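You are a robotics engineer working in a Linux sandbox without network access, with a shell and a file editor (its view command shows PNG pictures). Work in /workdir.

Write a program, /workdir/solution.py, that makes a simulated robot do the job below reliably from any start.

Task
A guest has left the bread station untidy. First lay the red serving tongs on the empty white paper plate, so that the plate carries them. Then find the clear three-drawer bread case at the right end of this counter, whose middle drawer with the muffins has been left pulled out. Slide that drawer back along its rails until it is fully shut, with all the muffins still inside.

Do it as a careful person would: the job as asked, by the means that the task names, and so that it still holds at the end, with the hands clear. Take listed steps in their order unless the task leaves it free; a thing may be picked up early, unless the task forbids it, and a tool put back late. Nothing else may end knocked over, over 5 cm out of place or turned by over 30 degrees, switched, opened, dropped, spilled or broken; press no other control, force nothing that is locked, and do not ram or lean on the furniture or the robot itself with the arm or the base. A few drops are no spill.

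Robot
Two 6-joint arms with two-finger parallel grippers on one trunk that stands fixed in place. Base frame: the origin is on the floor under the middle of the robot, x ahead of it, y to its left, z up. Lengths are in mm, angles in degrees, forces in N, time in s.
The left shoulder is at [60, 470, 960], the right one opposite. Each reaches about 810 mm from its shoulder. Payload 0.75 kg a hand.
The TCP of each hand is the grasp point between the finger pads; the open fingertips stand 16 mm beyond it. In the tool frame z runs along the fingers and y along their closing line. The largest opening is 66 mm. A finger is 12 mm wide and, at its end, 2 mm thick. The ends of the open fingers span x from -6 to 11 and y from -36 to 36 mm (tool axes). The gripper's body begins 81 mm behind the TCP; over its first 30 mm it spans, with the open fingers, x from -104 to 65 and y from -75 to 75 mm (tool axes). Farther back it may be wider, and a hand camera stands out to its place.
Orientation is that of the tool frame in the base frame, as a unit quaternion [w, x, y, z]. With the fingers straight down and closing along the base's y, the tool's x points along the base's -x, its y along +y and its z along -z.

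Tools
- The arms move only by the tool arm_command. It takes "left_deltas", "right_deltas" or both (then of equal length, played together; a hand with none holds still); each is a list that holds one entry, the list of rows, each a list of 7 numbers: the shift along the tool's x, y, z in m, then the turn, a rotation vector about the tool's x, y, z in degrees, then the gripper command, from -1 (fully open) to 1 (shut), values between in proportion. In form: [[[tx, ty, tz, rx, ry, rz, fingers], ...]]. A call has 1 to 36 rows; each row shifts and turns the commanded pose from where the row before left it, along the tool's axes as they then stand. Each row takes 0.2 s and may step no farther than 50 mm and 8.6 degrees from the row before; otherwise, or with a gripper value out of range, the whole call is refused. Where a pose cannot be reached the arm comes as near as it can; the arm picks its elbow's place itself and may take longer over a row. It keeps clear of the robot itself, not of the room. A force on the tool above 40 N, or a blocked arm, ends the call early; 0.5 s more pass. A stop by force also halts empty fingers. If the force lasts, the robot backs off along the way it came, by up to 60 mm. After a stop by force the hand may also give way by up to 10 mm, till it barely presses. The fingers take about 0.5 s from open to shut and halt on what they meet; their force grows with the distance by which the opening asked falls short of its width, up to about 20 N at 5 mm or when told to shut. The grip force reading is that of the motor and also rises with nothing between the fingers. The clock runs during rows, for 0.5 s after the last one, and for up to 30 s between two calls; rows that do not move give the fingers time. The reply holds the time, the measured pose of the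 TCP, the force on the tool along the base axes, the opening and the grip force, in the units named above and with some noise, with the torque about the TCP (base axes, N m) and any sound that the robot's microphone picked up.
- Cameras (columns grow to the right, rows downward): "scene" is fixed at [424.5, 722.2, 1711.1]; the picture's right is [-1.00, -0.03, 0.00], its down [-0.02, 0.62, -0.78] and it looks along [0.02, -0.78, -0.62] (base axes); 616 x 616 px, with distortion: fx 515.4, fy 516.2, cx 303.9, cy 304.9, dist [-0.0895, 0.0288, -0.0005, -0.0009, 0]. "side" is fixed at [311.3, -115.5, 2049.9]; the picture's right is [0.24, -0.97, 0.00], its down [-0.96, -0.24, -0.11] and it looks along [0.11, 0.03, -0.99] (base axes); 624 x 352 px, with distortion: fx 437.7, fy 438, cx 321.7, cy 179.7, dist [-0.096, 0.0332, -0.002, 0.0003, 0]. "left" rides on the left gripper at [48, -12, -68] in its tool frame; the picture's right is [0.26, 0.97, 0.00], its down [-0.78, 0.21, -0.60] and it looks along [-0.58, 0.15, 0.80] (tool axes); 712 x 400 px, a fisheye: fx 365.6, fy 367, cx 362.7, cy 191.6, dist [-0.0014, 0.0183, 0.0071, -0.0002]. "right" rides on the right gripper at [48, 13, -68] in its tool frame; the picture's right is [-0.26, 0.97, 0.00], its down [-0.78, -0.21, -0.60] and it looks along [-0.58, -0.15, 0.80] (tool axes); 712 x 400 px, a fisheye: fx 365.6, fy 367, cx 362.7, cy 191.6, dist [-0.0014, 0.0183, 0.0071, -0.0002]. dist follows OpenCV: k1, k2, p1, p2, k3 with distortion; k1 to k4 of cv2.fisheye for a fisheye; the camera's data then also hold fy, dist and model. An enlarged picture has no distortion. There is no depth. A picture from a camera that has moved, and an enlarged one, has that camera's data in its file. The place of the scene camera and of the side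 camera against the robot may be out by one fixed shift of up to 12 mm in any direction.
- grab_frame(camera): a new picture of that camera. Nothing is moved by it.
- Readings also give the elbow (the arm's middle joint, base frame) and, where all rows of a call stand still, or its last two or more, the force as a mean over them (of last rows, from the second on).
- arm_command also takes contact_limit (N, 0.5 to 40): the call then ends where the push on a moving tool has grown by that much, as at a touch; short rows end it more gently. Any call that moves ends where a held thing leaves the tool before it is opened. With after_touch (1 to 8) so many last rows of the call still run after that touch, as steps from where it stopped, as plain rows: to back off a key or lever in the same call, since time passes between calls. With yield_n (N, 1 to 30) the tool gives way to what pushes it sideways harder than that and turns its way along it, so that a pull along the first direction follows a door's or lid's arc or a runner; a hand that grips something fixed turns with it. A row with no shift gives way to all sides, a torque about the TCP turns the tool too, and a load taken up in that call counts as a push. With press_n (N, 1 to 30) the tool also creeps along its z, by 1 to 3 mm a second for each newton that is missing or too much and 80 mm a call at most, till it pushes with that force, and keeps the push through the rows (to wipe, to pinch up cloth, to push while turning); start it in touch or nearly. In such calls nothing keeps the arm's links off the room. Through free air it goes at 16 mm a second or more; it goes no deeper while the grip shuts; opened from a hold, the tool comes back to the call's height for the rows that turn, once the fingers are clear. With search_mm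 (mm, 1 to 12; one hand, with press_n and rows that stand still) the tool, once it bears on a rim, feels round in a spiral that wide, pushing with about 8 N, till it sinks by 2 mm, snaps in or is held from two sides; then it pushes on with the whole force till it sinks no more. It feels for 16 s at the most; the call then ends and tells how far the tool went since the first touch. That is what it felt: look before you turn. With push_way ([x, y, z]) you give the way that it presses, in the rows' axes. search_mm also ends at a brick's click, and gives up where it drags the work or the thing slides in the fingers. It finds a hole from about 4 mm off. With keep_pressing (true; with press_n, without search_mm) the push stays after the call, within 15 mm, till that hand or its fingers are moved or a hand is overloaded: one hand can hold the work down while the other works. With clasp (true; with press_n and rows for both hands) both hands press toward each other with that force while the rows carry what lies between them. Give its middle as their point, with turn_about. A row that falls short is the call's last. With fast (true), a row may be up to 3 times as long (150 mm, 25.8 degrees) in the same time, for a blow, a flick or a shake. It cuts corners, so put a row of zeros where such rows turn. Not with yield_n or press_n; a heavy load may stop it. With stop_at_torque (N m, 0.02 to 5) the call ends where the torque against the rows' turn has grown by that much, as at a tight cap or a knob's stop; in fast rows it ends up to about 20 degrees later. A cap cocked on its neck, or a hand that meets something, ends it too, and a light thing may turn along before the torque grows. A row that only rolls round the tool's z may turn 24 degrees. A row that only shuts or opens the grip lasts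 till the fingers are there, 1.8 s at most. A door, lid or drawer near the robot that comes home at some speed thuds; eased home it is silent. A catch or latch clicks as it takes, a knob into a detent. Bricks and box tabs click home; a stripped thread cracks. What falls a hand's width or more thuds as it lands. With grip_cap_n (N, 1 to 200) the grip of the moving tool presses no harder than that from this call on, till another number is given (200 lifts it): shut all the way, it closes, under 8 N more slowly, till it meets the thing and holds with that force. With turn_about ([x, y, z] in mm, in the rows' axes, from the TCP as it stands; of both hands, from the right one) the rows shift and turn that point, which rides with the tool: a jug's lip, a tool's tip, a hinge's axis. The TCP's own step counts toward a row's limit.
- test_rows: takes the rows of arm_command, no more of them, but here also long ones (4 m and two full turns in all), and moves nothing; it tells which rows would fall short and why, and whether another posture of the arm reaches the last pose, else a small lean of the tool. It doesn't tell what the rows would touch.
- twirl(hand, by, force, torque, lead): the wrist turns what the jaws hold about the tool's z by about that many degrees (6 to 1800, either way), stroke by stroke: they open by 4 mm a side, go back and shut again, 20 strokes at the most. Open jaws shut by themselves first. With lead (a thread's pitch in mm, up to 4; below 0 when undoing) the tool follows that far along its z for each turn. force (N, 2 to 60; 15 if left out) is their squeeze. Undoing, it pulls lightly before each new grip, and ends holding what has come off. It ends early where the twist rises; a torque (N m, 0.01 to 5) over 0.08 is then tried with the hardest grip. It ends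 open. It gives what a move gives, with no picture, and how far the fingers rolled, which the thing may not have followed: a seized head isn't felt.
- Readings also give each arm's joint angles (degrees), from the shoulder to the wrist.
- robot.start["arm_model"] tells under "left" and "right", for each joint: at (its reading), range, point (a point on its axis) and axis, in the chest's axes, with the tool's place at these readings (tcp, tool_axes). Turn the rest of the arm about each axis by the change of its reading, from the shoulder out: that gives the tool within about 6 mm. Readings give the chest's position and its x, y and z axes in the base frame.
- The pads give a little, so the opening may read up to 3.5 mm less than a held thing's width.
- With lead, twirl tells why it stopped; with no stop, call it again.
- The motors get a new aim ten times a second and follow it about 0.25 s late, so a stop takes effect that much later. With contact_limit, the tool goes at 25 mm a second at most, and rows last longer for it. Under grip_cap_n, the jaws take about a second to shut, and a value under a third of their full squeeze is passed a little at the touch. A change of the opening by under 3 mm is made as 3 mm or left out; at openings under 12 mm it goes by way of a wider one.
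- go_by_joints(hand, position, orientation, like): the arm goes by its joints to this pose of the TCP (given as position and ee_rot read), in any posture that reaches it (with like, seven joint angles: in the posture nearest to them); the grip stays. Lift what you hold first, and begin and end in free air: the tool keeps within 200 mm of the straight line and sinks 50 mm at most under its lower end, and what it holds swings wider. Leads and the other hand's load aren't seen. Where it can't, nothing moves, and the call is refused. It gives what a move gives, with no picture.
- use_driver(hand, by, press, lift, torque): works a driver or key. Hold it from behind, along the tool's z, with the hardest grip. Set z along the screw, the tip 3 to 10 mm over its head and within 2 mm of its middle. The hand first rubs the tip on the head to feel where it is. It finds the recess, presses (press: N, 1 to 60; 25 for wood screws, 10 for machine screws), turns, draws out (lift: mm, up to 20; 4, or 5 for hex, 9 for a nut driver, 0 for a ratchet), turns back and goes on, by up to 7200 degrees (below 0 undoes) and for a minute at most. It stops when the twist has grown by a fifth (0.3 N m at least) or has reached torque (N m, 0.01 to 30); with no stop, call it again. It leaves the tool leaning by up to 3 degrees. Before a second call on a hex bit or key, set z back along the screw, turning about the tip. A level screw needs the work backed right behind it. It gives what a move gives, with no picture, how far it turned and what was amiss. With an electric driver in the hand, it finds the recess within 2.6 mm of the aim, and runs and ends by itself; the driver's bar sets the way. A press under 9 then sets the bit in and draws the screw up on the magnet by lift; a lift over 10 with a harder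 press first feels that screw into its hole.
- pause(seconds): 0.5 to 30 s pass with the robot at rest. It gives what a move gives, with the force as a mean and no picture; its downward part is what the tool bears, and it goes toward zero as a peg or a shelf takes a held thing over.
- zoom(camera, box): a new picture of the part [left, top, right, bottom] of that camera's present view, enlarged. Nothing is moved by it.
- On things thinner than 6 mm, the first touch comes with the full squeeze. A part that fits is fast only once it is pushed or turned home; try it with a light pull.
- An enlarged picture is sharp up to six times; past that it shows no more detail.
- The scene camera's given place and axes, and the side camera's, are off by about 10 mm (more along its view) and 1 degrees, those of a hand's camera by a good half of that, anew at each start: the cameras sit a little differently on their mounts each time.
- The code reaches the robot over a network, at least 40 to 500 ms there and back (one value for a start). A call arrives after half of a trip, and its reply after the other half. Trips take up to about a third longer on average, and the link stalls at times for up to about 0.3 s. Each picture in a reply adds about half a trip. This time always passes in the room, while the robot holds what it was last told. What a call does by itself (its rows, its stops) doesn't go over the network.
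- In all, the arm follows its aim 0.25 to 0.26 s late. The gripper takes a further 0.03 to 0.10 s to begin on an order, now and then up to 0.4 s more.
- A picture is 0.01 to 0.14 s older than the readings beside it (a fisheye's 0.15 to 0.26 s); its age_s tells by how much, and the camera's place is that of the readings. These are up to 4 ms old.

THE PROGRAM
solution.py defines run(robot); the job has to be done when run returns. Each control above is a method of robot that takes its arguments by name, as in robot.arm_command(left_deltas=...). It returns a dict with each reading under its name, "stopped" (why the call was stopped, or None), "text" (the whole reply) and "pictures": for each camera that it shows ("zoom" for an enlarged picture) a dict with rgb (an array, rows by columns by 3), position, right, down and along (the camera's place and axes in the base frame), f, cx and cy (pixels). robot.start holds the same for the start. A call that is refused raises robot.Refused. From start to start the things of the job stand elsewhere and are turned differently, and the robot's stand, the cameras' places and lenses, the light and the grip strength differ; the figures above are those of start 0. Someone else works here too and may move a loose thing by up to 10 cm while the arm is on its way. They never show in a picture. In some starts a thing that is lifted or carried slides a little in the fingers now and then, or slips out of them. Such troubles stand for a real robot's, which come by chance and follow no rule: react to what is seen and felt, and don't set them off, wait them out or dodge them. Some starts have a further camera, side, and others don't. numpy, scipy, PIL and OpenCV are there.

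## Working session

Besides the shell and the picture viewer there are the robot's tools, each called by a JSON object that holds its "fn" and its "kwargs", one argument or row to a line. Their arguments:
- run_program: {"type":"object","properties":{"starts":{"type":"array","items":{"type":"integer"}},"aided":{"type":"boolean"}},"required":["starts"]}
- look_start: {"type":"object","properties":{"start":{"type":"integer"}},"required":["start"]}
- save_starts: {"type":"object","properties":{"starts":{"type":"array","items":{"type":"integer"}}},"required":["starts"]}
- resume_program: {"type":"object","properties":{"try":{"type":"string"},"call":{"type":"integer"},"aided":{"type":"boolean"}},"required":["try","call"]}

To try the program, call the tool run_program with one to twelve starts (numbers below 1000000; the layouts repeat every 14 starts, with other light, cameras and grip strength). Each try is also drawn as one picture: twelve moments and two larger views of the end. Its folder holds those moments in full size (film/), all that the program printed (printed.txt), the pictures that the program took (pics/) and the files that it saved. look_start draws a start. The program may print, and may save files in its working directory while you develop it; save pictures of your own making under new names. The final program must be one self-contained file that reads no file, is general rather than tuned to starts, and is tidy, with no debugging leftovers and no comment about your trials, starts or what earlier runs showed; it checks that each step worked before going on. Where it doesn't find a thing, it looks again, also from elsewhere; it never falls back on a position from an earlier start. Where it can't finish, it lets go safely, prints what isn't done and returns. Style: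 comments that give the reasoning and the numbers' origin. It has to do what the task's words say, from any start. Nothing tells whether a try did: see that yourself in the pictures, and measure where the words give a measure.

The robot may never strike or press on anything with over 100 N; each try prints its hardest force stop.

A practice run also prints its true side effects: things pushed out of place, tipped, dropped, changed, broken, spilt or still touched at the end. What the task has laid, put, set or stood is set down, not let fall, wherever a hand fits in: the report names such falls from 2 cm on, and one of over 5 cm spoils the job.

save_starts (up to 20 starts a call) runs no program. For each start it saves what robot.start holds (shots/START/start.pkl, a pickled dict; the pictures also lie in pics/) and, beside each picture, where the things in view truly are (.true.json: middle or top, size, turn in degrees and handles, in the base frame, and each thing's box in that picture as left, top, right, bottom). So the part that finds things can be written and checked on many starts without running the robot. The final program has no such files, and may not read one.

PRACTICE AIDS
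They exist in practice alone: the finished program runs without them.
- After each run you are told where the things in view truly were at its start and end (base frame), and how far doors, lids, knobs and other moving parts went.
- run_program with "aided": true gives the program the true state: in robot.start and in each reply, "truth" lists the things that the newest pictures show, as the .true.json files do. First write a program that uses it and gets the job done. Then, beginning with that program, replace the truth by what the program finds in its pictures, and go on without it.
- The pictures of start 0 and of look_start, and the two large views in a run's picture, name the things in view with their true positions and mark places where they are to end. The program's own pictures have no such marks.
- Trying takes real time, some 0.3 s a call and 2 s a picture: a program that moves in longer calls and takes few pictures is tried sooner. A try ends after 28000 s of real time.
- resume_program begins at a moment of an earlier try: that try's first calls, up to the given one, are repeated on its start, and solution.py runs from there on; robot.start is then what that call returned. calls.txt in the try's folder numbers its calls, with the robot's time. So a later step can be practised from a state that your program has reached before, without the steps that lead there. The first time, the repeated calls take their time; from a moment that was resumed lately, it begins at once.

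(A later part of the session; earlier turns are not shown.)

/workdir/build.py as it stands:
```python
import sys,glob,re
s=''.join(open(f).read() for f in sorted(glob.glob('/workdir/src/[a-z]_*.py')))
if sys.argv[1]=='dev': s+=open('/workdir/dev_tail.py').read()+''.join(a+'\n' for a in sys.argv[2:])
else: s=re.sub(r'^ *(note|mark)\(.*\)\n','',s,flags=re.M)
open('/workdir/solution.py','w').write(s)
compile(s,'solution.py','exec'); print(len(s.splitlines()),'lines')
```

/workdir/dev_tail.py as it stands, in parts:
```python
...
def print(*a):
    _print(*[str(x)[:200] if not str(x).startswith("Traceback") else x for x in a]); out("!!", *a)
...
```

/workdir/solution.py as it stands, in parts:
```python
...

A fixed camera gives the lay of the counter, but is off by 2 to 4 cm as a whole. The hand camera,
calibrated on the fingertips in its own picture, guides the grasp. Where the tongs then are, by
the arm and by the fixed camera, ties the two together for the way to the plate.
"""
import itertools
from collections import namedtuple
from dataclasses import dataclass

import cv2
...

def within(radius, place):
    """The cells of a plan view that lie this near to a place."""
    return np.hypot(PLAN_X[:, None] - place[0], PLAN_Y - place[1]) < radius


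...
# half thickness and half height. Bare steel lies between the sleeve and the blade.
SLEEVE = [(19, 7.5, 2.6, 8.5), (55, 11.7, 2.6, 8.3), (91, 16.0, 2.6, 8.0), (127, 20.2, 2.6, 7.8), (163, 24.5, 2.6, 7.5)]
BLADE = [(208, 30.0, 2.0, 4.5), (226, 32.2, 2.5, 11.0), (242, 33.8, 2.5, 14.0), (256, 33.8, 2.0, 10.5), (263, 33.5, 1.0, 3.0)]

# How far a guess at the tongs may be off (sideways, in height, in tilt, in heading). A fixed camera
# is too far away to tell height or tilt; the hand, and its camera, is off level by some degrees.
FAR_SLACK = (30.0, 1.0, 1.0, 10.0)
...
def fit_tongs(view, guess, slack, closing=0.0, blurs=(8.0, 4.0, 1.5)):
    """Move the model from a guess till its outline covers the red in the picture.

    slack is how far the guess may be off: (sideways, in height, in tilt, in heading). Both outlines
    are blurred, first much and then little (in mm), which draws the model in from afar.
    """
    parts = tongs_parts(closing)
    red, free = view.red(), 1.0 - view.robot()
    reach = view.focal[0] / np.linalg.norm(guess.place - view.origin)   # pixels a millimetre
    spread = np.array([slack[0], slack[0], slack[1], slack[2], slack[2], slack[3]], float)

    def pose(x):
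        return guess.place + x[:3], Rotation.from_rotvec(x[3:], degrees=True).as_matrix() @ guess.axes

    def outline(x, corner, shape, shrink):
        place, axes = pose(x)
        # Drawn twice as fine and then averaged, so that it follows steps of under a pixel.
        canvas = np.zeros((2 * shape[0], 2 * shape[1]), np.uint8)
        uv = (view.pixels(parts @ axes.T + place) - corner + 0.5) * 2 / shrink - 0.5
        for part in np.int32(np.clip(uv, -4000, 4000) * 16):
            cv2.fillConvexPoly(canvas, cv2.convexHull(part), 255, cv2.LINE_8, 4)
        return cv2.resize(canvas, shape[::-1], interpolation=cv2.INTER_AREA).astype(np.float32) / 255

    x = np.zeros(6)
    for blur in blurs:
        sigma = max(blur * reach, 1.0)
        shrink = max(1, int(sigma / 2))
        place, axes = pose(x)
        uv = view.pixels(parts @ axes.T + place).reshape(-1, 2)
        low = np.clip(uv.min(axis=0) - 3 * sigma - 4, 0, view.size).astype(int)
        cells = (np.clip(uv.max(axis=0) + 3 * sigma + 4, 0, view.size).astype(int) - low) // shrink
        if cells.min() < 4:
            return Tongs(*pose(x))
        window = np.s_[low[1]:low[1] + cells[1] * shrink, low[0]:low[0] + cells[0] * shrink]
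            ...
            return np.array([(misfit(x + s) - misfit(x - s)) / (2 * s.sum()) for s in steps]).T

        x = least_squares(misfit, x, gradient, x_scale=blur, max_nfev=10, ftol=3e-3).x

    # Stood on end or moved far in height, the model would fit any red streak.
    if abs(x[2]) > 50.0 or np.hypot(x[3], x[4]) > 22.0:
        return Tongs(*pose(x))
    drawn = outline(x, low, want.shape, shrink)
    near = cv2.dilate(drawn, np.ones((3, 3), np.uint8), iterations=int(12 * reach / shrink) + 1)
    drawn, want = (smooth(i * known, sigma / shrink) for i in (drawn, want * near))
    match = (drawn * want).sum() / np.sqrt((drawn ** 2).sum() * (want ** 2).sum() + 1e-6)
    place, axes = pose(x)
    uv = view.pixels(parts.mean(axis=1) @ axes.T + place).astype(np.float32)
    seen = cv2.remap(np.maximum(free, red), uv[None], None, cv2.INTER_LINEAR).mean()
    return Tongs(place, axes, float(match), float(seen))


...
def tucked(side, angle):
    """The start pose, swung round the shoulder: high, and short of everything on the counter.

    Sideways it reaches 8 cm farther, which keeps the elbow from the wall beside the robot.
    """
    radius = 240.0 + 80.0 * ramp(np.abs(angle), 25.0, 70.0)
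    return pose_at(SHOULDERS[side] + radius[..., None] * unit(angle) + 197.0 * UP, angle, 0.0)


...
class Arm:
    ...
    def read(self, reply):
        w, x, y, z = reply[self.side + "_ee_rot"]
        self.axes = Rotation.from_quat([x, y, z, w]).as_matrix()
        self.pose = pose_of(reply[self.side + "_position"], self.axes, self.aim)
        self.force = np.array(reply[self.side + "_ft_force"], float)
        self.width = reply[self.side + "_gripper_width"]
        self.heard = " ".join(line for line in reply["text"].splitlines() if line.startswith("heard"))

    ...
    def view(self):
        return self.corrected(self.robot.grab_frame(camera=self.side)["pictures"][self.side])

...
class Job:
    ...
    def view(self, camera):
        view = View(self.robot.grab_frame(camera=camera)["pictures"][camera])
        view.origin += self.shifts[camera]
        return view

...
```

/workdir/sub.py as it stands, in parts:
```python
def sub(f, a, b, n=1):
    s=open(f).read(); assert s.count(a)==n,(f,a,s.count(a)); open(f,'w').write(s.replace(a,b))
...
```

```bash
cd /workdir && cat runs/016_start35/trace.txt | cut -c1-220 | tail -60; cat t21.py; cat dev_tail.py
```

```text
 79 t151 r 2 [ 506.7 -204.7  901.2] F [-12.  -6.  10.] w 12.0 T[501, -194, 893] y-156 t2 f873 
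 80 t152 r 2 [ 506.6 -204.7  901.5] F [-14.  -7.   3.] w 12.0 T[501, -194, 894] y-156 t2 f873 
@@ down pose [ 506.6 -204.7  901.5   29.8   30.4    0.3] lead [-1.2 -0.2 -5.2 -0.3 -0.2  0.4] w 12.0
 81 t154 r 4 [ 506.7 -204.9  901. ] F [-6. -3.  5.] w 22.5 T[502, -199, 894] y-153 t2 f874 P[496, -194, 873] 
 82 t156 r 4 [ 506.6 -204.8  900.4] F [-6. -5.  3.] w 35.0 T[504, -205, 894] y-148 t2 f874 P[493, -189, 873] 
 83 t159 r 4 [ 506.1 -205.7  898. ] F [-4. -4.  3.] w 66.0 T[505, -206, 894] y-147 t2 f874 
@@ opened pose [ 506.1 -205.7  898.    29.9   30.1    0.1] lead [-0.7  0.8 -1.7 -0.3  0.1  0.5] w 66.0
 84 t162 r 10 [ 497.1 -210.1  938.7] F [ 0. -0. -9.] w 66.0  
 85 t166 r 17 [ 277.2 -339.4 1151.4] F [ -1.   1. -10.] w 66.0  
 86 t170 r 19 [  61.  -149.5 1154.7] F [  1. -14. -11.] w 66.0  
 87 pic scene 
## best 0.65 0.90 [ 502. -182.] 0.0
 88 pic scene 
## tongs 0.97 1.00 [ 506.2 -220.5  879.7] -147.83 off 24.56
 89 t179 r 26 [ 302.2 -466.5 1157.3] F [8. 1. 8.] w 66.0  
 90 t182 r 11 [ 375.8 -529.9 1141.1] F [10. -3.  9.] w 66.0  
 91 t184 r 4 [ 375.5 -531.2 1140.4] F [ 7. -3.  2.] w 0.0  
 92 t186 r 7 [ 384.6 -528.7 1158.6] F [-10.   0.  -9.] w 0.0  
 93 t188 r 7 [ 392.1 -529.9 1157.4] F [-8.  4. -7.] w 0.0  
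@@ prepush pose [ 392.1 -529.9 1157.4   -2.3   68.3   -1.5] lead [ 2.9 -3.4  3.3  0.2  0.  -0.7] w 0.0
 94 t190 r 4 [ 401.6 -532.7 1158.2] F [-9.  2. -9.] w 0.0  
 95 t191 r 4 [ 411.3 -533.7 1157.2] F [ -8.   3. -11.] w 0.0  
 96 t193 r 4 [ 420.8 -536.3 1155.3] F [-10.   1.  -9.] w 0.0  
 97 t194 r 4 [ 430.  -535.7 1154.1] F [-14.   1.  -7.] w 0.0 D148.6 
 98 t196 r 4 [ 439.8 -536.5 1153.9] F [-14.   2.  -6.] w 0.0 D139.0 
 99 t198 r 4 [ 449.1 -537.3 1153.8] F [-14.  -0.  -7.] w 0.0 D129.5 
100 t199 r 4 [ 459.7 -538.2 1153.7] F [-14.   2.  -7.] w 0.0 D118.9 
101 t201 r 4 [ 470.1 -539.  1153.5] F [-15.   1.  -6.] w 0.0 D108.7 
102 t202 r 4 [ 479.9 -539.5 1152.4] F [-15.   2.  -5.] w 0.0 D98.7 
103 t204 r 4 [ 490.8 -539.9 1151.7] F [-15.   2.  -6.] w 0.0 D87.9 
104 t206 r 4 [ 499.9 -540.8 1150.8] F [-15.   1.  -4.] w 0.0 D78.7 
105 t207 r 4 [ 509.9 -541.5 1149.4] F [-14.   1.  -3.] w 0.0 D68.6 
106 t209 r 4 [ 521.3 -541.9 1148.5] F [-15.   1.  -6.] w 0.0 D57.3 
107 t210 r 4 [ 531.  -542.6 1147. ] F [-17.   1.  -3.] w 0.0 D47.4 
108 t212 r 4 [ 541.2 -543.2 1145.8] F [-18.   1.  -3.] w 0.0 D37.3 
109 t214 r 4 [ 551.3 -544.1 1144.8] F [-15.   3.  -5.] w 0.0 D27.1 
110 t215 r 2 [ 554.1 -544.3 1144.3] F [-15.   2.  -3.] w 0.0 D24.3 
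111 t216 r 2 [ 558.  -544.9 1144.3] F [-17.   5.  -6.] w 0.0 D20.6 
112 t217 r 2 [ 560.4 -545.3 1143.2] F [-16.   4.  -5.] w 0.0 D18.1 
113 t218 r 2 [ 562.7 -545.5 1141.6] F [-17.   2.  -3.] w 0.0 D15.8 
114 t220 r 2 [ 565.4 -545.9 1140.4] F [-18.   2.  -3.] w 0.0 D12.9 
115 t221 r 2 [ 569.1 -546.3 1140.4] F [-17.   4.  -6.] w 0.0 D9.4 
116 t222 r 2 [ 571.6 -546.4 1140.2] F [-17.   2.  -6.] w 0.0 D6.6 
117 t223 r 2 [ 575.4 -546.1 1140.5] F [-16.   4.  -8.] w 0.0 D2.7 
118 t224 r 2 [ 578.1 -546.2 1140.5] F [-18.   3.  -8.] w 0.0 D0.2 ['heard: click']
119 t226 r 2 [ 578.5 -546.2 1140.4] F [-24.   4.  -8.] w 0.0 D-0.0 
## pushed 7.73 True
120 t230 r 17 [ 558.7 -542.3 1132.3] F [17. -2.  6.] w 0.0  
121 t234 r 18 [ 372.6 -534.4 1151.7] F [11. -3.  6.] w 0.0  
122 t237 r 11 [ 299.2 -469.3 1155.9] F [-10.  -2. -14.] w 0.0  
123 t240 r 4 [ 299.2 -469.3 1156. ] F [ 0.  1. -1.] w 66.0  
124 t246 r 26 [  60.3 -148.5 1152.5] F [  1. -14. -12.] w 66.0  
125 pic scene 
## best 0.40 0.38 [ 666. -550.] -2.0
## gap 7.73 True
126 pic scene 
## best 0.65 0.87 [ 502. -182.] 0.0
127 pic scene 
## tongs 0.97 1.00 [ 506.4 -220.4  879.6] -147.72 off 24.50
!! Done: the tongs lie on the plate and the drawer is shut.
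import re,glob,sys
import numpy as np
for f in sorted(glob.glob(sys.argv[1]+'*/trace.txt')):
    L=open(f).read().splitlines(); ev=[]; last=None; grip=False; lastP=None; Ts=None
    for l in L:
        if l.startswith('@@ bottom'): grip=True
        if l.startswith('@@ opened'): grip=False; last=None
        m=re.search(r'T\[(\S+), (\S+), (\d+)\] y(\S+) t(\d+) f(\d+)',l)
        if m:
            t=np.array(list(map(int,m.groups()))); Ts=t
            if last is not None and not grip and np.hypot(*(t-last)[:2])>15: ev.append('Tmoved%s'%(t-last)[[0,1,3]])
            last=t
        m=re.search(r'P\[(\S+), (\S+), (\d+)\]',l)
        if m:
            p=np.array(list(map(int,m.groups())))
            if lastP is not None and np.hypot(*(p-lastP)[:2])>6: ev.append('Pmoved%s'%(p-lastP))
            lastP=p
        if l.startswith('!! Try'): ev.append(l[17:60])
    g=lambda k,i:[l.split()[i] for l in L if l.startswith('## '+k)]
    ties=[re.search(r'\((\S+) (\S+)',l) for l in L if l.startswith('## tie')]
    print(f.split('/')[1][4:],'hands',''.join(g('hand',2)),'min',min(g('hand',3),default=''),'ties',' '.join(m.group(1)[1:] if m else '-' for m in ties),'off',[int(float(x)) for x in g('tongs',-1)],'gap',g('pushed',2),g('pushed',3),'' if Ts is None else 'z%d t%d f%d'%(Ts[2],Ts[4],Ts[5]),'thud' if 'thud' in ''.join(L) else '',' '.join(ev))


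# ======== DEV ONLY ========
import pickle, time, traceback
np.set_printoptions(precision=1, suppress=True, linewidth=250)
LOG = []
SPY = None
def _fmt(a):
    if isinstance(a, (float, np.floating)): return "%.2f" % a
    if isinstance(a, Find): return "%.2f %s %.1f" % (a.score, a.place[:2], a.heading)
    if isinstance(a, tuple): return "(" + " ".join(map(_fmt, a)) + ")"
    if isinstance(a, Leg): return "[%s plate=%d cost %.2f margin %.0f short %.0f start %s end %s]" % (a.grip.side, a.onto_plate, a.cost, a.margin, a.grip.short, a.start[:5].round(), a.end[:4].round())
    return str(a)
TEXT = []
def out(*a): TEXT.append(" ".join(map(str, a)))
def note(*a):
    out("##", " ".join(map(_fmt, a)))
def mark(tag, arm):
    out("@@", tag, "pose", arm.pose, "lead", arm.aim - arm.pose, "w", arm.width)
    if MARK_PICS and tag in MARK_PICS:
        SPY.tag = tag
        SPY.grab_frame(camera=arm.side)
        SPY.tag = ""
MARK_PICS = ("carried",)
BLIND = False
class Spy:
    def __init__(s, robot):
        s.r = robot; s.start = robot.start; s.Refused = robot.Refused; s.last = robot.start; s.tag = ""; s.n = 0; s.known = {}; s.t = time.process_time()
    def truth(s, r):
        o = []
        for t in r.get("truth") or []:
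            if t["name"] == "roll tongs": v = "T%s y%s t%s f%s" % ([int(x) for x in t["handles"][0]], int(t["yaw"]), t["tilt"], int(t["foot_top_z"][0]))
            elif t["name"] == "paper plate": v = "P%s" % [int(x) for x in t["centre"]]
            elif t["name"] == "muffin drawer": v = "D%s" % t["now"]
            else: continue
            if s.known.get(t["name"]) != v: o.append(v)
            s.known[t["name"]] = v
        return " ".join(o)
    def arm_command(s, **k):
        r = s.r.arm_command(**k); s.last = r; s.n += 1
        side = "left" if "left_deltas" in k else "right"
        extra = [l for l in r["text"].split("\n") if "joints allow" not in l and not l.startswith(("left_", "right_", "chest", "time_s", "stops so far"))]
        out("%3d t%.0f" % (s.n, r["time_s"]), side[0], len(k[side + "_deltas"][0]), np.array(r[side + "_position"]), "F", np.round(r[side + "_ft_force"]), "w", r[side + "_gripper_width"], s.truth(r), extra or "")
        return r
    def grab_frame(s, camera):
        r = s.r.grab_frame(camera=camera); s.n += 1
        if BLIND and camera in ("scene", "side"): r["pictures"][camera]["rgb"] = np.random.default_rng(0).integers(100, 110, r["pictures"][camera]["rgb"].shape).astype(np.uint8)
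        pic = dict(r["pictures"][camera]); pic.pop("rgb")
        LOG.append(dict(n=s.n, tag=s.tag, cam=camera, pic=pic, truth=r.get("truth"), last={k: v for k, v in s.last.items() if k not in ("pictures", "text", "arm_model")}))
        out("%3d pic" % s.n, camera, s.truth(r))
        return r
    def __getattr__(s, k): return getattr(s.r, k)
_print = print
def print(*a):
    _print(*[str(x)[:200] if not str(x).startswith("Traceback") else x for x in a]); out("!!", *a)
_run = run
def run(robot):
    global SPY
    SPY = Spy(robot)
    try: _run(SPY)
    except Exception: print(traceback.format_exc())
    open("trace.txt", "w").write("\n".join(TEXT) + "\n")
    pickle.dump(LOG, open("log.pkl", "wb"))
    print("cpu %.0f" % (time.process_time() - SPY.t))
SLIP = {}
_reach = Arm.reach
def _slipping(arm, *a, **k):
    _reach(arm, *a, **k)
    if SLIP and arm.fingers == 1 and 8 < arm.width < 20:
        plate = next(t["centre"] for t in SPY.start["truth"] if t["name"] == "paper plate")
        if apart(arm.pose, plate) < SLIP.get(int(plate[0]), 0):
            SLIP.clear(); out("!! Try dev: tongs let go on purpose at %.0f" % apart(arm.pose, plate))
            arm.fingers = -1.0; arm.send([arm.aim] * 2); arm.fingers = 1.0; arm.send([arm.aim] * 3)
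Arm.reach = _slipping
```

View /workdir/runs/016_start35/film.png

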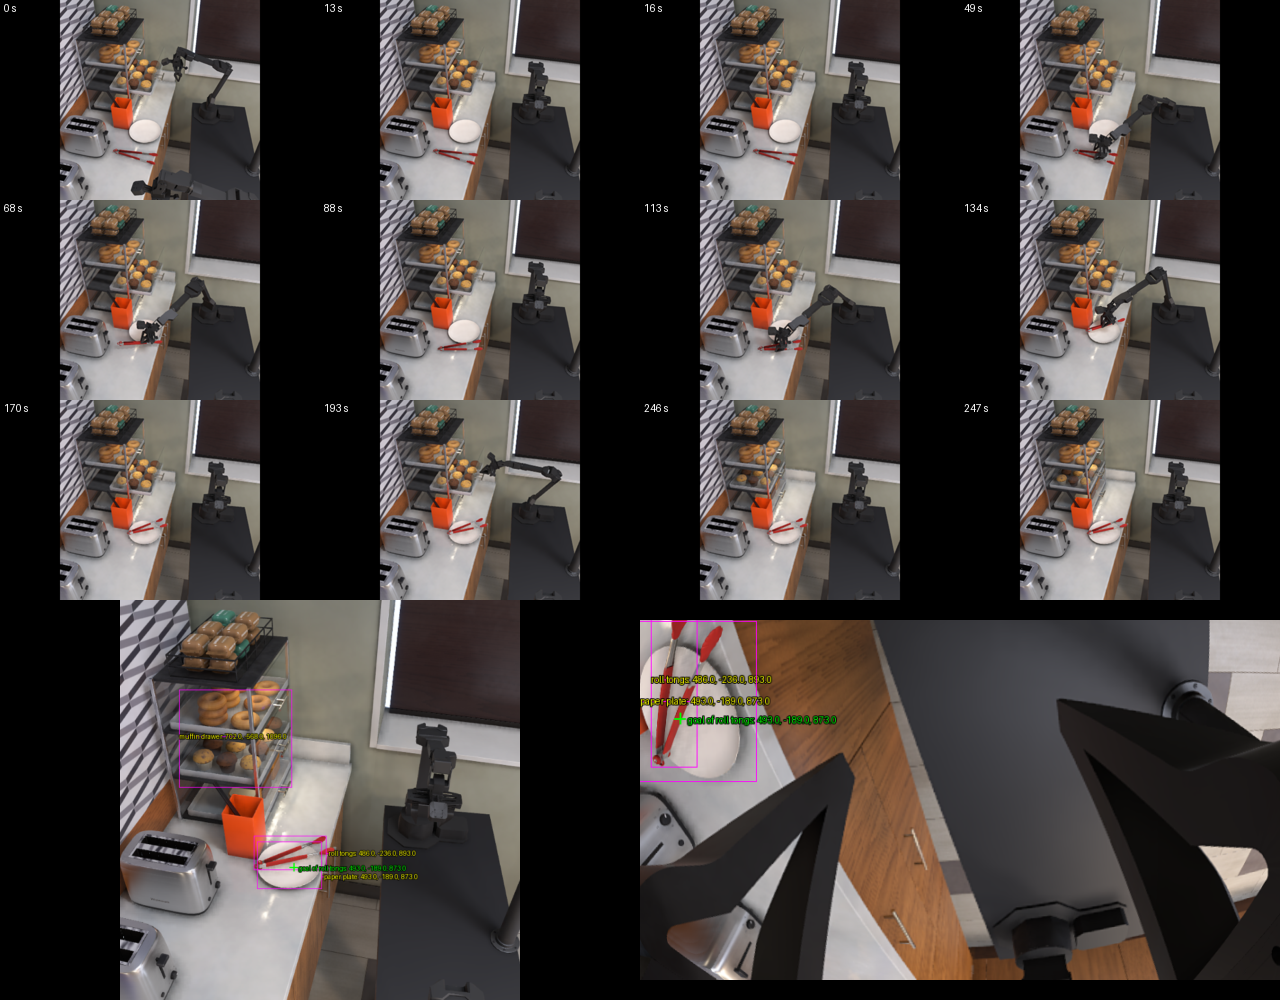

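```bash
cd /workdir && cp -r src src_v3 && ls src && cat sub.py && python3 - <<'EOF'
import re,glob
from sub import *
sub(H,'''A fixed camera gives the lay of the counter, but is off by 2 to 4 cm as a whole. The hand camera,
calibrated on the fingertips in its own picture, guides the grasp. Where the tongs then are, by
the arm and by the fixed camera, ties the two together for the way to the plate.
"""''','''A fixed camera gives the lay of the counter, but is off by 2 to 4 cm as a whole. The hand camera,
calibrated on the fingertips in its own picture, guides the grasp. Where the tongs then are, by
the arm and by the fixed camera, ties the two together for the way to the plate.

The tongs are squeezed shut at their middle, carried low, and lowered till the plate bears them;
this is repeated from a fresh look till a picture shows them on the plate. Then the right hand's
shut fingertips ease the drawer home till its catch clicks.
"""''')
for f in glob.glob('src/*.py'):
    s=open(f).read(); t=s
    t=t.replace('def within(radius, place)','def cells_within(radius, place)')
    t=re.sub(r'(?<![_a-z])within\((\d)',r'cells_within(\1',t)
    t=t.replace('"""The start pose, swung round','"""The home pose, swung round')
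    if t!=s: open(f,'w').write(t); print('changed',f)
sub(C,'''SLEEVE = [(19, 7.5, 2.6, 8.5), (55, 11.7, 2.6, 8.3), (91, 16.0, 2.6, 8.0), (127, 20.2, 2.6, 7.8), (163, 24.5, 2.6, 7.5)]
BLADE = [(208, 30.0, 2.0, 4.5), (226, 32.2, 2.5, 11.0), (242, 33.8, 2.5, 14.0), (256, 33.8, 2.0, 10.5), (263, 33.5, 1.0, 3.0)]
''','''SLEEVE = [(19, 7.5, 2.6, 8.5), (55, 11.7, 2.6, 8.3), (91, 16.0, 2.6, 8.0), (127, 20.2, 2.6, 7.8),
          (163, 24.5, 2.6, 7.5)]
BLADE = [(208, 30.0, 2.0, 4.5), (226, 32.2, 2.5, 11.0), (242, 33.8, 2.5, 14.0), (256, 33.8, 2.0, 10.5),
         (263, 33.5, 1.0, 3.0)]
''')
sub(C,'reach = view.focal[0] / np.linalg.norm(guess.place - view.origin)   # pixels a millimetre','scale = view.focal[0] / np.linalg.norm(guess.place - view.origin)   # pixels a millimetre')
sub(C,'sigma = max(blur * reach, 1.0)','sigma = max(blur * scale, 1.0)')
sub(C,'int(12 * reach / shrink)','int(12 * scale / shrink)')
EOF
python3 build.py final && grep -n "within(" solution.py; grep -n "reach" solution.py | sed -n 1,12p; awk 'length>120 {print FNR": "length}' solution.py; grep -nE "note\(|mark\(|truth|open\(|pickle|trial|run [0-9]|debug" solution.py
python3 - <<'EOF'
import ast,re,builtins
s=open('/workdir/solution.py').read(); t=ast.parse(s)
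names=[]
for n in ast.walk(t):
    if isinstance(n,(ast.FunctionDef,ast.ClassDef)): names.append(n.name)
for n in t.body:
    if isinstance(n,ast.Assign):
        for x in ast.walk(n.targets[0]):
            if isinstance(x,ast.Name): names.append(x.id)
print('unused',[n for n in names if len(re.findall(r'\b'+n+r'\b',s))<2])
# undefined globals
import symtable,importlib.util
spec=importlib.util.spec_from_file_location('s','/workdir/solution.py'); m=importlib.util.module_from_spec(spec); import sys; sys.modules['s']=m; spec.loader.exec_module(m)
def walk(st):
    for sym in st.get_symbols():
        if sym.is_global() and sym.is_referenced() and not hasattr(m,sym.get_name()) and not hasattr(builtins,sym.get_name()): print('undefined',st.get_name(),sym.get_name())
        if st.get_type()=='function' and sym.is_local() and not sym.is_referenced() and not sym.is_parameter() and sym.get_name()!='_' and not any(sym.get_name() in c.get_identifiers() for c in st.get_children()): print('unused local',st.get_name(),sym.get_name())
    for c in st.get_children(): walk(c)
walk(symtable.symtable(s,'s','exec'))
EOF
```

```text
a_head.py
b_see.py
c_tongs.py
d_mount.py
e_station.py
f_plan.py
g_arm.py
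h_job.py
def sub(f, a, b, n=1):
    s=open(f).read(); assert s.count(a)==n,(f,a,s.count(a)); open(f,'w').write(s.replace(a,b))
H,B,C,D,E,P,A,J=['src/%s.py'%k for k in 'a_head b_see c_tongs d_mount e_station f_plan g_arm h_job'.split()]
changed src/c_tongs.py
changed src/b_see.py
changed src/f_plan.py
1204 lines
176:def cells_within(radius, place):
211:    allowed, share = (1.0, 0.85) if near is None else (cells_within(130.0, near), 0.35)
259:    score = cells_within(180.0, behind) * correlate(orange, kernel / shape.sum())
432:        guesses = tongs_guesses(view, expected.place[2], cells_within(200.0, expected.place))
83:# 2 mm cells, over all of the counter that either arm can reach. Rows run along x, columns along y.
167:    """The x and y offsets of the cells of a square kernel that reaches this far."""
248:    # Seen on the counter's level, the box reaches from its foot to the shadow of its top.
537:# Tilting the hand lengthens the reach. So do gripping the tongs short of their middle, gripping them
594:    Sideways it reaches 8 cm farther, which keeps the elbow from the wall beside the robot.
637:    """The least margin at each pose: to things, to the end of the reach and to the wrist's limits.
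835:                # Near the end of the reach, friction alone can read as 40 N: go on, three times at most.
847:    def reach(self, pose, within=np.inf, tries=3, step=12.0):
1026:                    arm.reach(raised(arm.pose, 35.0, 20.0))
1043:            arm.reach(above(start, LOOK_HEIGHTS[stage]), within=5.0, tries=2)
1049:        arm.reach(raised(start, 14.0), step=8.0)
1059:        arm.reach(lifted, within=8.0, step=8.0)
unused []
unused local tongs_parts ring
unused local tongs_parts swing
unused local mount_error scale
unused local mount_error column
unused local mount_error row
unused local stand_room start
unused local best_way place
```

{"fn": "run_program", "kwargs": {
  "starts": [1000,1001,1002,1003,1004,1005,1006,1007,1008,1009],
  "aided": false
}}

```text
start 1000: the program ran to its end; ended at 200 s after 109 calls; force stops 0; side effects: none; picture: runs/017_start1000/film.png
truly, at the start (base frame, mm): roll tongs middle [505.0, 322.0, 880.0], turned 40.0 degrees; paper plate middle [490.0, 22.0, 873.0], turned -84.0 degrees; muffin drawer middle [616.0, -317.0, 1096.0], slid to 150.0 (shut 0.0, open 230.0); muffin middle [582.0, -460.0, 1104.0], turned -6.0 degrees; muffin middle [573.0, -367.0, 1104.0], turned 18.0 degrees; muffin middle [562.0, -276.0, 1104.0], turned -177.0 degrees; muffin middle [669.0, -451.0, 1104.0], turned -109.0 degrees; muffin middle [660.0, -358.0, 1104.0], turned 92.0 degrees; muffin middle [553.0, -186.0, 1104.0], turned 140.0 degrees; muffin middle [650.0, -268.0, 1104.0], turned 79.0 degrees; bread toaster browning dial middle [628.0, 539.0, 903.0], turned to 100.0 degrees (shut 0.0, open 250.0)
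truly, at the end (base frame, mm): roll tongs middle [505.0, 13.0, 894.0], turned -67.0 degrees; paper plate middle [495.0, 21.0, 873.0], turned -81.0 degrees; muffin drawer middle [765.0, -301.0, 1096.0], slid to -0.0 (shut 0.0, open 230.0)
truly, parts that move: muffin drawer slides from 0 (shut) to 230 (open) mm: 150 at the start, -0 to 150 on the way, -0 at the end; bread toaster browning dial turns from 0 (shut) to 250 (open) degrees: 100 at the start, 100 to 100 on the way, 100 at the end; bagel toaster browning dial turns from 0 (shut) to 250 (open) degrees: 100 at the start, 100 to 100 on the way, 100 at the end; bagel toaster lever slides from 0 (shut) to 76 (open) mm: -0 at the start, -0 to -0 on the way, -0 at the end; bread toaster lever slides from 0 (shut) to 76 (open) mm: -0 at the start, -0 to -0 on the way, -0 at the end; bread toaster cancel button slides from 0 (shut) to 2 (open) mm: -0 at the start, -0 to -0 on the way, -0 at the end; bagel drawer slides from 0 (shut) to 230 (open) mm: -0 at the start, -0 to -0 on the way, -0 at the end
Done: the tongs lie on the plate and the drawer is shut.

start 1001: the program ran to its end; ended at 215 s after 111 calls; force stops 0; side effects: none; picture: runs/017_start1001/film.png
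truly, at the start (base frame, mm): roll tongs middle [512.0, -4.0, 880.0], turned 174.0 degrees; paper plate middle [492.0, -200.0, 873.0], turned -95.0 degrees; muffin drawer middle [553.0, -556.0, 1096.0], slid to 150.0 (shut 0.0, open 230.0); muffin middle [508.0, -506.0, 1104.0], turned 172.0 degrees; muffin middle [515.0, -415.0, 1104.0], turned 129.0 degrees; muffin middle [501.0, -597.0, 1104.0], turned 8.0 degrees; muffin middle [493.0, -691.0, 1104.0], turned -17.0 degrees; muffin middle [595.0, -515.0, 1104.0], turned 68.0 degrees; muffin middle [603.0, -422.0, 1104.0], turned 43.0 degrees; muffin middle [589.0, -605.0, 1104.0], turned 82.0 degrees; muffin middle [580.0, -698.0, 1104.0], turned -119.0 degrees; muffin middle [685.0, -520.0, 1104.0], turned 92.0 degrees; bagel middle [661.0, -566.0, 1273.0]; bagel middle [674.0, -445.0, 1273.0]; muffin middle [691.0, -429.0, 1104.0], turned 156.0 degrees; muffin middle [676.0, -613.0, 1104.0], turned 92.0 degrees
truly, at the end (base frame, mm): roll tongs middle [482.0, -226.0, 897.0], turned -159.0 degrees; paper plate middle [489.0, -198.0, 873.0], turned -96.0 degrees; muffin drawer middle [702.0, -568.0, 1096.0], slid to -0.0 (shut 0.0, open 230.0)
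truly, parts that move: muffin drawer slides from 0 (shut) to 230 (open) mm: 150 at the start, -0 to 150 on the way, -0 at the end; bagel toaster browning dial turns from 0 (shut) to 250 (open) degrees: 100 at the start, 100 to 100 on the way, 100 at the end; bagel toaster cancel button slides from 0 (shut) to 2 (open) mm: -0 at the start, -0 to -0 on the way, -0 at the end; bagel toaster lever slides from 0 (shut) to 76 (open) mm: -0 at the start, -0 to -0 on the way, -0 at the end; bread toaster browning dial turns from 0 (shut) to 250 (open) degrees: 100 at the start, 100 to 100 on the way, 100 at the end; bread toaster lever slides from 0 (shut) to 76 (open) mm: -0 at the start, -0 to -0 on the way, -0 at the end; bread cupboard door turns from 0 (shut) to 100 (open) degrees: 0 at the start, 0 to 0 on the way, 0 at the end; bagel drawer slides from 0 (shut) to 230 (open) mm: -0 at the start, -0 to -0 on the way, -0 at the end
Done: the tongs lie on the plate and the drawer is shut.

start 1002: the program ran to its end; ended at 195 s after 106 calls; force stops 0; side effects: none; picture: runs/017_start1002/film.png
truly, at the start (base frame, mm): roll tongs middle [502.0, 188.0, 880.0], turned 153.0 degrees; paper plate middle [488.0, -26.0, 873.0], turned -90.0 degrees; muffin drawer middle [576.0, -376.0, 1096.0], slid to 150.0 (shut 0.0, open 230.0); muffin middle [526.0, -515.0, 1104.0], turned -13.0 degrees; muffin middle [528.0, -421.0, 1104.0], turned 12.0 degrees; muffin middle [527.0, -330.0, 1104.0], turned 176.0 degrees; muffin middle [614.0, -516.0, 1104.0], turned -115.0 degrees; muffin middle [615.0, -422.0, 1104.0], turned 86.0 degrees; muffin middle [528.0, -239.0, 1104.0], turned 133.0 degrees; muffin middle [615.0, -332.0, 1104.0], turned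 72.0 degrees; muffin middle [616.0, -239.0, 1104.0], turned 47.0 degrees; bagel middle [685.0, -496.0, 1273.0]; muffin middle [703.0, -515.0, 1104.0], turned -86.0 degrees; muffin middle [703.0, -424.0, 1104.0], turned 96.0 degrees; bagel middle [685.0, -378.0, 1273.0]; muffin middle [705.0, -331.0, 1104.0], turned 97.0 degrees
truly, at the end (base frame, mm): roll tongs middle [458.0, -11.0, 897.0], turned 107.0 degrees; paper plate middle [484.0, -27.0, 873.0], turned -88.0 degrees; muffin drawer middle [726.0, -378.0, 1096.0], slid to -0.0 (shut 0.0, open 230.0)
truly, parts that move: muffin drawer slides from 0 (shut) to 230 (open) mm: 150 at the start, -0 to 150 on the way, -0 at the end; bagel toaster cancel button slides from 0 (shut) to 2 (open) mm: -0 at the start, -0 to -0 on the way, -0 at the end; bagel toaster browning dial turns from 0 (shut) to 250 (open) degrees: 100 at the start, 100 to 100 on the way, 100 at the end; bagel toaster lever slides from 0 (shut) to 76 (open) mm: -0 at the start, -0 to -0 on the way, -0 at the end; bread toaster browning dial turns from 0 (shut) to 250 (open) degrees: 100 at the start, 100 to 100 on the way, 100 at the end; bread toaster lever slides from 0 (shut) to 76 (open) mm: -0 at the start, -0 to -0 on the way, -0 at the end; bread toaster cancel button slides from 0 (shut) to 2 (open) mm: -0 at the start, -0 to -0 on the way, -0 at the end; bread cupboard door turns from 0 (shut) to 100 (open) degrees: 0 at the start, 0 to 0 on the way, 0 at the end
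Done: the tongs lie on the plate and the drawer is shut.

start 1003: the program ran to its end; ended at 179 s after 109 calls; force stops 0; side effects: none; picture: runs/017_start1003/film.png
truly, at the start (base frame, mm): roll tongs middle [493.0, 308.0, 880.0], turned -38.0 degrees; paper plate middle [482.0, 29.0, 873.0], turned -90.0 degrees; muffin drawer middle [570.0, -322.0, 1096.0], slid to 150.0 (shut 0.0, open 230.0); muffin middle [520.0, -460.0, 1104.0], turned -13.0 degrees; muffin middle [522.0, -366.0, 1104.0], turned 12.0 degrees; muffin middle [521.0, -275.0, 1104.0], turned 176.0 degrees; muffin middle [608.0, -461.0, 1104.0], turned -115.0 degrees; muffin middle [609.0, -368.0, 1104.0], turned 86.0 degrees; muffin middle [522.0, -184.0, 1104.0], turned 133.0 degrees; muffin middle [609.0, -277.0, 1104.0], turned 73.0 degrees; bagel middle [680.0, -441.0, 1273.0]; muffin middle [697.0, -460.0, 1104.0], turned -86.0 degrees; muffin middle [697.0, -369.0, 1104.0], turned 96.0 degrees; bagel middle [679.0, -324.0, 1273.0]; muffin middle [610.0, -184.0, 1104.0], turned 47.0 degrees; muffin middle [698.0, -276.0, 1104.0], turned 97.0 degrees
truly, at the end (base frame, mm): roll tongs middle [490.0, 10.0, 897.0], turned -81.0 degrees; paper plate middle [475.0, 26.0, 873.0], turned -95.0 degrees; muffin drawer middle [720.0, -323.0, 1096.0], slid to -0.0 (shut 0.0, open 230.0)
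truly, parts that move: muffin drawer slides from 0 (shut) to 230 (open) mm: 150 at the start, -0 to 150 on the way, -0 at the end; bread toaster browning dial turns from 0 (shut) to 250 (open) degrees: 100 at the start, 100 to 100 on the way, 100 at the end; bagel toaster browning dial turns from 0 (shut) to 250 (open) degrees: 100 at the start, 100 to 100 on the way, 100 at the end; bagel toaster lever slides from 0 (shut) to 76 (open) mm: -0 at the start, -0 to -0 on the way, -0 at the end; bread toaster lever slides from 0 (shut) to 76 (open) mm: -0 at the start, -0 to -0 on the way, -0 at the end; bagel toaster cancel button slides from 0 (shut) to 2 (open) mm: -0 at the start, -0 to -0 on the way, -0 at the end; bread toaster cancel button slides from 0 (shut) to 2 (open) mm: -0 at the start, -0 to -0 on the way, -0 at the end; bagel drawer slides from 0 (shut) to 230 (open) mm: -0 at the start, -0 to -0 on the way, -0 at the end
Done: the tongs lie on the plate and the drawer is shut.

start 1004: the program ran to its end; ended at 192 s after 101 calls; force stops 0; side effects: none; picture: runs/017_start1004/film.png
truly, at the start (base frame, mm): roll tongs middle [503.0, 183.0, 880.0], turned 132.0 degrees; paper plate middle [491.0, -73.0, 873.0], turned -96.0 degrees; muffin drawer middle [546.0, -430.0, 1096.0], slid to 150.0 (shut 0.0, open 230.0); muffin middle [494.0, -470.0, 1104.0], turned 6.0 degrees; muffin middle [483.0, -563.0, 1104.0], turned -18.0 degrees; muffin middle [502.0, -379.0, 1104.0], turned 171.0 degrees; muffin middle [511.0, -289.0, 1104.0], turned 128.0 degrees; muffin middle [581.0, -480.0, 1104.0], turned 81.0 degrees; muffin middle [571.0, -572.0, 1104.0], turned -120.0 degrees; muffin middle [590.0, -389.0, 1104.0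], turned 67.0 degrees; muffin middle [599.0, -297.0, 1104.0], turned 42.0 degrees; muffin middle [669.0, -489.0, 1104.0], turned 91.0 degrees; bagel middle [644.0, -560.0, 1273.0]; bagel middle [654.0, -442.0, 1273.0]; muffin middle [660.0, -580.0, 1104.0], turned -91.0 degrees; muffin middle [678.0, -397.0, 1104.0], turned 91.0 degrees
truly, at the end (base frame, mm): roll tongs middle [472.0, -65.0, 897.0], turned 110.0 degrees; paper plate middle [492.0, -73.0, 873.0], turned -96.0 degrees; muffin drawer middle [695.0, -445.0, 1096.0], slid to -0.0 (shut 0.0, open 230.0)
truly, parts that move: muffin drawer slides from 0 (shut) to 230 (open) mm: 150 at the start, -0 to 150 on the way, -0 at the end; bagel toaster cancel button slides from 0 (shut) to 2 (open) mm: -0 at the start, -0 to -0 on the way, -0 at the end; bagel toaster browning dial turns from 0 (shut) to 250 (open) degrees: 100 at the start, 100 to 100 on the way, 100 at the end; bread toaster browning dial turns from 0 (shut) to 250 (open) degrees: 100 at the start, 100 to 100 on the way, 100 at the end; bagel toaster lever slides from 0 (shut) to 76 (open) mm: -0 at the start, -0 to -0 on the way, -0 at the end; bread toaster lever slides from 0 (shut) to 76 (open) mm: -0 at the start, -0 to -0 on the way, -0 at the end; bread toaster cancel button slides from 0 (shut) to 2 (open) mm: -0 at the start, -0 to -0 on the way, -0 at the end; bagel drawer slides from 0 (shut) to 230 (open) mm: -0 at the start, -0 to -0 on the way, -0 at the end
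Done: the tongs lie on the plate and the drawer is shut.

start 1005: the program ran to its end; ended at 189 s after 110 calls; force stops 0; side effects: none; picture: runs/017_start1005/film.png
truly, at the start (base frame, mm): roll tongs middle [450.0, 283.0, 880.0], turned 57.0 degrees; paper plate middle [473.0, 38.0, 873.0], turned -86.0 degrees; muffin drawer middle [585.0, -306.0, 1096.0], slid to 150.0 (shut 0.0, open 230.0); muffin middle [544.0, -447.0, 1104.0], turned -9.0 degrees; muffin middle [540.0, -353.0, 1104.0], turned 16.0 degrees; muffin middle [532.0, -263.0, 1104.0], turned -180.0 degrees; muffin middle [632.0, -442.0, 1104.0], turned -111.0 degrees; muffin middle [627.0, -349.0, 1104.0], turned 90.0 degrees; muffin middle [527.0, -172.0, 1104.0], turned 137.0 degrees; muffin middle [621.0, -258.0, 1104.0], turned 76.0 degrees; bagel middle [702.0, -417.0, 1273.0]; muffin middle [721.0, -435.0, 1104.0], turned -82.0 degrees; bread toaster browning dial middle [632.0, 549.0, 903.0], turned to 100.0 degrees (shut 0.0, open 250.0); muffin middle [715.0, -344.0, 1104.0], turned 100.0 degrees; muffin middle [615.0, -166.0, 1104.0], turned 51.0 degrees; bread toaster cancel button middle [632.0, 609.0, 903.0], slid to -0.0 (shut 0.0, open 2.0)
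truly, at the end (base frame, mm): roll tongs middle [428.0, 47.0, 894.0], turned 108.0 degrees; paper plate middle [473.0, 38.0, 873.0], turned -87.0 degrees; muffin drawer middle [734.0, -296.0, 1096.0], slid to -0.0 (shut 0.0, open 230.0)
truly, parts that move: muffin drawer slides from 0 (shut) to 230 (open) mm: 150 at the start, -0 to 150 on the way, -0 at the end; bread toaster browning dial turns from 0 (shut) to 250 (open) degrees: 100 at the start, 100 to 100 on the way, 100 at the end; bread toaster cancel button slides from 0 (shut) to 2 (open) mm: -0 at the start, -0 to -0 on the way, -0 at the end; bagel toaster cancel button slides from 0 (shut) to 2 (open) mm: -0 at the start, -0 to -0 on the way, -0 at the end; bagel toaster browning dial turns from 0 (shut) to 250 (open) degrees: 100 at the start, 100 to 100 on the way, 100 at the end; bagel toaster lever slides from 0 (shut) to 76 (open) mm: -0 at the start, -0 to -0 on the way, -0 at the end; bread toaster lever slides from 0 (shut) to 76 (open) mm: -0 at the start, -0 to -0 on the way, -0 at the end; bread cupboard door turns from 0 (shut) to 100 (open) degrees: 0 at the start, 0 to 0 on the way, 0 at the end
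Done: the tongs lie on the plate and the drawer is shut.

start 1006: the program ran to its end; ended at 200 s after 97 calls; force stops 0; side effects: none; picture: runs/017_start1006/film.png
truly, at the start (base frame, mm): roll tongs middle [519.0, 250.0, 880.0], turned -26.0 degrees; paper plate middle [506.0, 7.0, 873.0], turned -83.0 degrees; muffin drawer middle [638.0, -329.0, 1096.0], slid to 150.0 (shut 0.0, open 230.0); muffin middle [606.0, -473.0, 1104.0], turned -5.0 degrees; muffin middle [596.0, -380.0, 1104.0], turned 19.0 degrees; muffin middle [583.0, -290.0, 1104.0], turned -176.0 degrees; muffin middle [572.0, -199.0, 1104.0], turned 141.0 degrees; muffin middle [693.0, -462.0, 1104.0], turned -108.0 degrees; muffin middle [683.0, -370.0, 1104.0], turned 93.0 degrees; muffin middle [671.0, -280.0, 1104.0], turned 80.0 degrees; bread toaster browning dial middle [635.0, 527.0, 903.0], turned to 100.0 degrees (shut 0.0, open 250.0)
truly, at the end (base frame, mm): roll tongs middle [534.0, 0.0, 897.0], turned -59.0 degrees; paper plate middle [516.0, 9.0, 873.0], turned -73.0 degrees; muffin drawer middle [787.0, -311.0, 1096.0], slid to -0.0 (shut 0.0, open 230.0)
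truly, parts that move: muffin drawer slides from 0 (shut) to 230 (open) mm: 150 at the start, -0 to 150 on the way, -0 at the end; bread toaster browning dial turns from 0 (shut) to 250 (open) degrees: 100 at the start, 100 to 100 on the way, 100 at the end; bagel toaster cancel button slides from 0 (shut) to 2 (open) mm: -0 at the start, -0 to -0 on the way, -0 at the end; bagel toaster browning dial turns from 0 (shut) to 250 (open) degrees: 100 at the start, 100 to 100 on the way, 100 at the end; bagel toaster lever slides from 0 (shut) to 76 (open) mm: -0 at the start, -0 to -0 on the way, -0 at the end; bread toaster lever slides from 0 (shut) to 76 (open) mm: -0 at the start, -0 to -0 on the way, -0 at the end; bread toaster cancel button slides from 0 (shut) to 2 (open) mm: -0 at the start, -0 to -0 on the way, -0 at the end; bagel drawer slides from 0 (shut) to 230 (open) mm: -0 at the start, -0 to -0 on the way, -0 at the end
Done: the tongs lie on the plate and the drawer is shut.

start 1007: the program ran to its end; ended at 201 s after 97 calls; force stops 0; side effects: none; picture: runs/017_start1007/film.png
truly, at the start (base frame, mm): roll tongs middle [493.0, 253.0, 880.0], turned -98.0 degrees; paper plate middle [529.0, -19.0, 873.0], turned -90.0 degrees; muffin drawer middle [619.0, -369.0, 1096.0], slid to 150.0 (shut 0.0, open 230.0); muffin middle [570.0, -508.0, 1104.0], turned -12.0 degrees; muffin middle [571.0, -414.0, 1104.0], turned 12.0 degrees; muffin middle [570.0, -323.0, 1104.0], turned 177.0 degrees; muffin middle [658.0, -508.0, 1104.0], turned -115.0 degrees; muffin middle [570.0, -232.0, 1104.0], turned 134.0 degrees; muffin middle [659.0, -415.0, 1104.0], turned 86.0 degrees; muffin middle [658.0, -324.0, 1104.0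], turned 73.0 degrees; muffin middle [658.0, -232.0, 1104.0], turned 48.0 degrees; bagel middle [730.0, -488.0, 1273.0]
truly, at the end (base frame, mm): roll tongs middle [554.0, -30.0, 897.0], turned -60.0 degrees; paper plate middle [528.0, -20.0, 873.0], turned -90.0 degrees; muffin drawer middle [769.0, -369.0, 1096.0], slid to -0.0 (shut 0.0, open 230.0)
truly, parts that move: muffin drawer slides from 0 (shut) to 230 (open) mm: 150 at the start, -0 to 150 on the way, -0 at the end; bread toaster browning dial turns from 0 (shut) to 250 (open) degrees: 100 at the start, 100 to 100 on the way, 100 at the end; bagel toaster browning dial turns from 0 (shut) to 250 (open) degrees: 100 at the start, 100 to 100 on the way, 100 at the end; bread toaster lever slides from 0 (shut) to 76 (open) mm: -0 at the start, -0 to -0 on the way, -0 at the end; bagel toaster lever slides from 0 (shut) to 76 (open) mm: -0 at the start, -0 to -0 on the way, -0 at the end; bagel toaster cancel button slides from 0 (shut) to 2 (open) mm: -0 at the start, -0 to -0 on the way, -0 at the end; bagel drawer slides from 0 (shut) to 230 (open) mm: -0 at the start, -0 to -0 on the way, -0 at the end
Done: the tongs lie on the plate and the drawer is shut.

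start 1008: the program ran to its end; ended at 183 s after 99 calls; force stops 0; side effects: none; picture: runs/017_start1008/film.png
truly, at the start (base frame, mm): roll tongs middle [520.0, 246.0, 880.0], turned -165.0 degrees; paper plate middle [516.0, -1.0, 873.0], turned -91.0 degrees; muffin drawer middle [600.0, -353.0, 1096.0], slid to 150.0 (shut 0.0, open 230.0); muffin middle [548.0, -491.0, 1104.0], turned -13.0 degrees; muffin middle [551.0, -397.0, 1104.0], turned 11.0 degrees; muffin middle [552.0, -306.0, 1104.0], turned 176.0 degrees; muffin middle [636.0, -492.0, 1104.0], turned -116.0 degrees; muffin middle [639.0, -399.0, 1104.0], turned 85.0 degrees; muffin middle [553.0, -215.0, 1104.0], turned 133.0 degrees; muffin middle [640.0, -309.0, 1104.0], turned 72.0 degrees; bagel middle [708.0, -474.0, 1273.0]; muffin middle [641.0, -216.0, 1104.0], turned 47.0 degrees; muffin middle [726.0, -493.0, 1104.0], turned -87.0 degrees; muffin middle [727.0, -401.0, 1104.0], turned 95.0 degrees; bagel middle [709.0, -356.0, 1273.0]
truly, at the end (base frame, mm): roll tongs middle [501.0, 39.0, 892.0], turned 104.0 degrees; paper plate middle [511.0, -3.0, 873.0], turned -89.0 degrees; muffin drawer middle [750.0, -356.0, 1096.0], slid to -0.0 (shut 0.0, open 230.0)
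truly, parts that move: muffin drawer slides from 0 (shut) to 230 (open) mm: 150 at the start, -0 to 150 on the way, -0 at the end; bagel toaster cancel button slides from 0 (shut) to 2 (open) mm: -0 at the start, -0 to -0 on the way, -0 at the end; bagel toaster browning dial turns from 0 (shut) to 250 (open) degrees: 100 at the start, 100 to 100 on the way, 100 at the end; bread toaster browning dial turns from 0 (shut) to 250 (open) degrees: 100 at the start, 100 to 100 on the way, 100 at the end; bagel toaster lever slides from 0 (shut) to 76 (open) mm: -0 at the start, -0 to -0 on the way, -0 at the end; bread toaster lever slides from 0 (shut) to 76 (open) mm: -0 at the start, -0 to -0 on the way, -0 at the end; bread cupboard door turns from 0 (shut) to 100 (open) degrees: 0 at the start, 0 to 0 on the way, 0 at the end; bagel drawer slides from 0 (shut) to 230 (open) mm: -0 at the start, -0 to -0 on the way, -0 at the end
Done: the tongs lie on the plate and the drawer is shut.

start 1009: the program ran to its end; ended at 205 s after 107 calls; force stops 0; side effects: none; picture: runs/017_start1009/film.png
truly, at the start (base frame, mm): roll tongs middle [520.0, 225.0, 880.0], turned 24.0 degrees; paper plate middle [498.0, 19.0, 873.0], turned -86.0 degrees; muffin drawer middle [609.0, -325.0, 1096.0], slid to 150.0 (shut 0.0, open 230.0); muffin middle [569.0, -467.0, 1104.0], turned -9.0 degrees; muffin middle [564.0, -373.0, 1104.0], turned 16.0 degrees; muffin middle [557.0, -282.0, 1104.0], turned -180.0 degrees; muffin middle [657.0, -461.0, 1104.0], turned -111.0 degrees; muffin middle [652.0, -368.0, 1104.0], turned 90.0 degrees; muffin middle [552.0, -191.0, 1104.0], turned 137.0 degrees; muffin middle [646.0, -278.0, 1104.0], turned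 76.0 degrees; bread toaster browning dial middle [658.0, 529.0, 903.0], turned to 100.0 degrees (shut 0.0, open 250.0); bagel middle [727.0, -437.0, 1273.0]; muffin middle [640.0, -185.0, 1104.0], turned 51.0 degrees; muffin middle [746.0, -455.0, 1104.0], turned -82.0 degrees
truly, at the end (base frame, mm): roll tongs middle [521.0, 2.0, 897.0], turned -70.0 degrees; paper plate middle [499.0, 19.0, 873.0], turned -85.0 degrees; muffin drawer middle [759.0, -316.0, 1096.0], slid to 0.0 (shut 0.0, open 230.0)
truly, parts that move: muffin drawer slides from 0 (shut) to 230 (open) mm: 150 at the start, -0 to 150 on the way, 0 at the end; bread toaster browning dial turns from 0 (shut) to 250 (open) degrees: 100 at the start, 100 to 100 on the way, 100 at the end; bagel toaster browning dial turns from 0 (shut) to 250 (open) degrees: 100 at the start, 100 to 100 on the way, 100 at the end; bagel toaster cancel button slides from 0 (shut) to 2 (open) mm: -0 at the start, -0 to -0 on the way, -0 at the end; bagel toaster lever slides from 0 (shut) to 76 (open) mm: -0 at the start, -0 to -0 on the way, -0 at the end; bread toaster lever slides from 0 (shut) to 76 (open) mm: -0 at the start, -0 to -0 on the way, -0 at the end; bread toaster cancel button slides from 0 (shut) to 2 (open) mm: -0 at the start, -0 to -0 on the way, -0 at the end; bagel drawer slides from 0 (shut) to 230 (open) mm: -0 at the start, -0 to -0 on the way, -0 at the end
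Done: the tongs lie on the plate and the drawer is shut.
```

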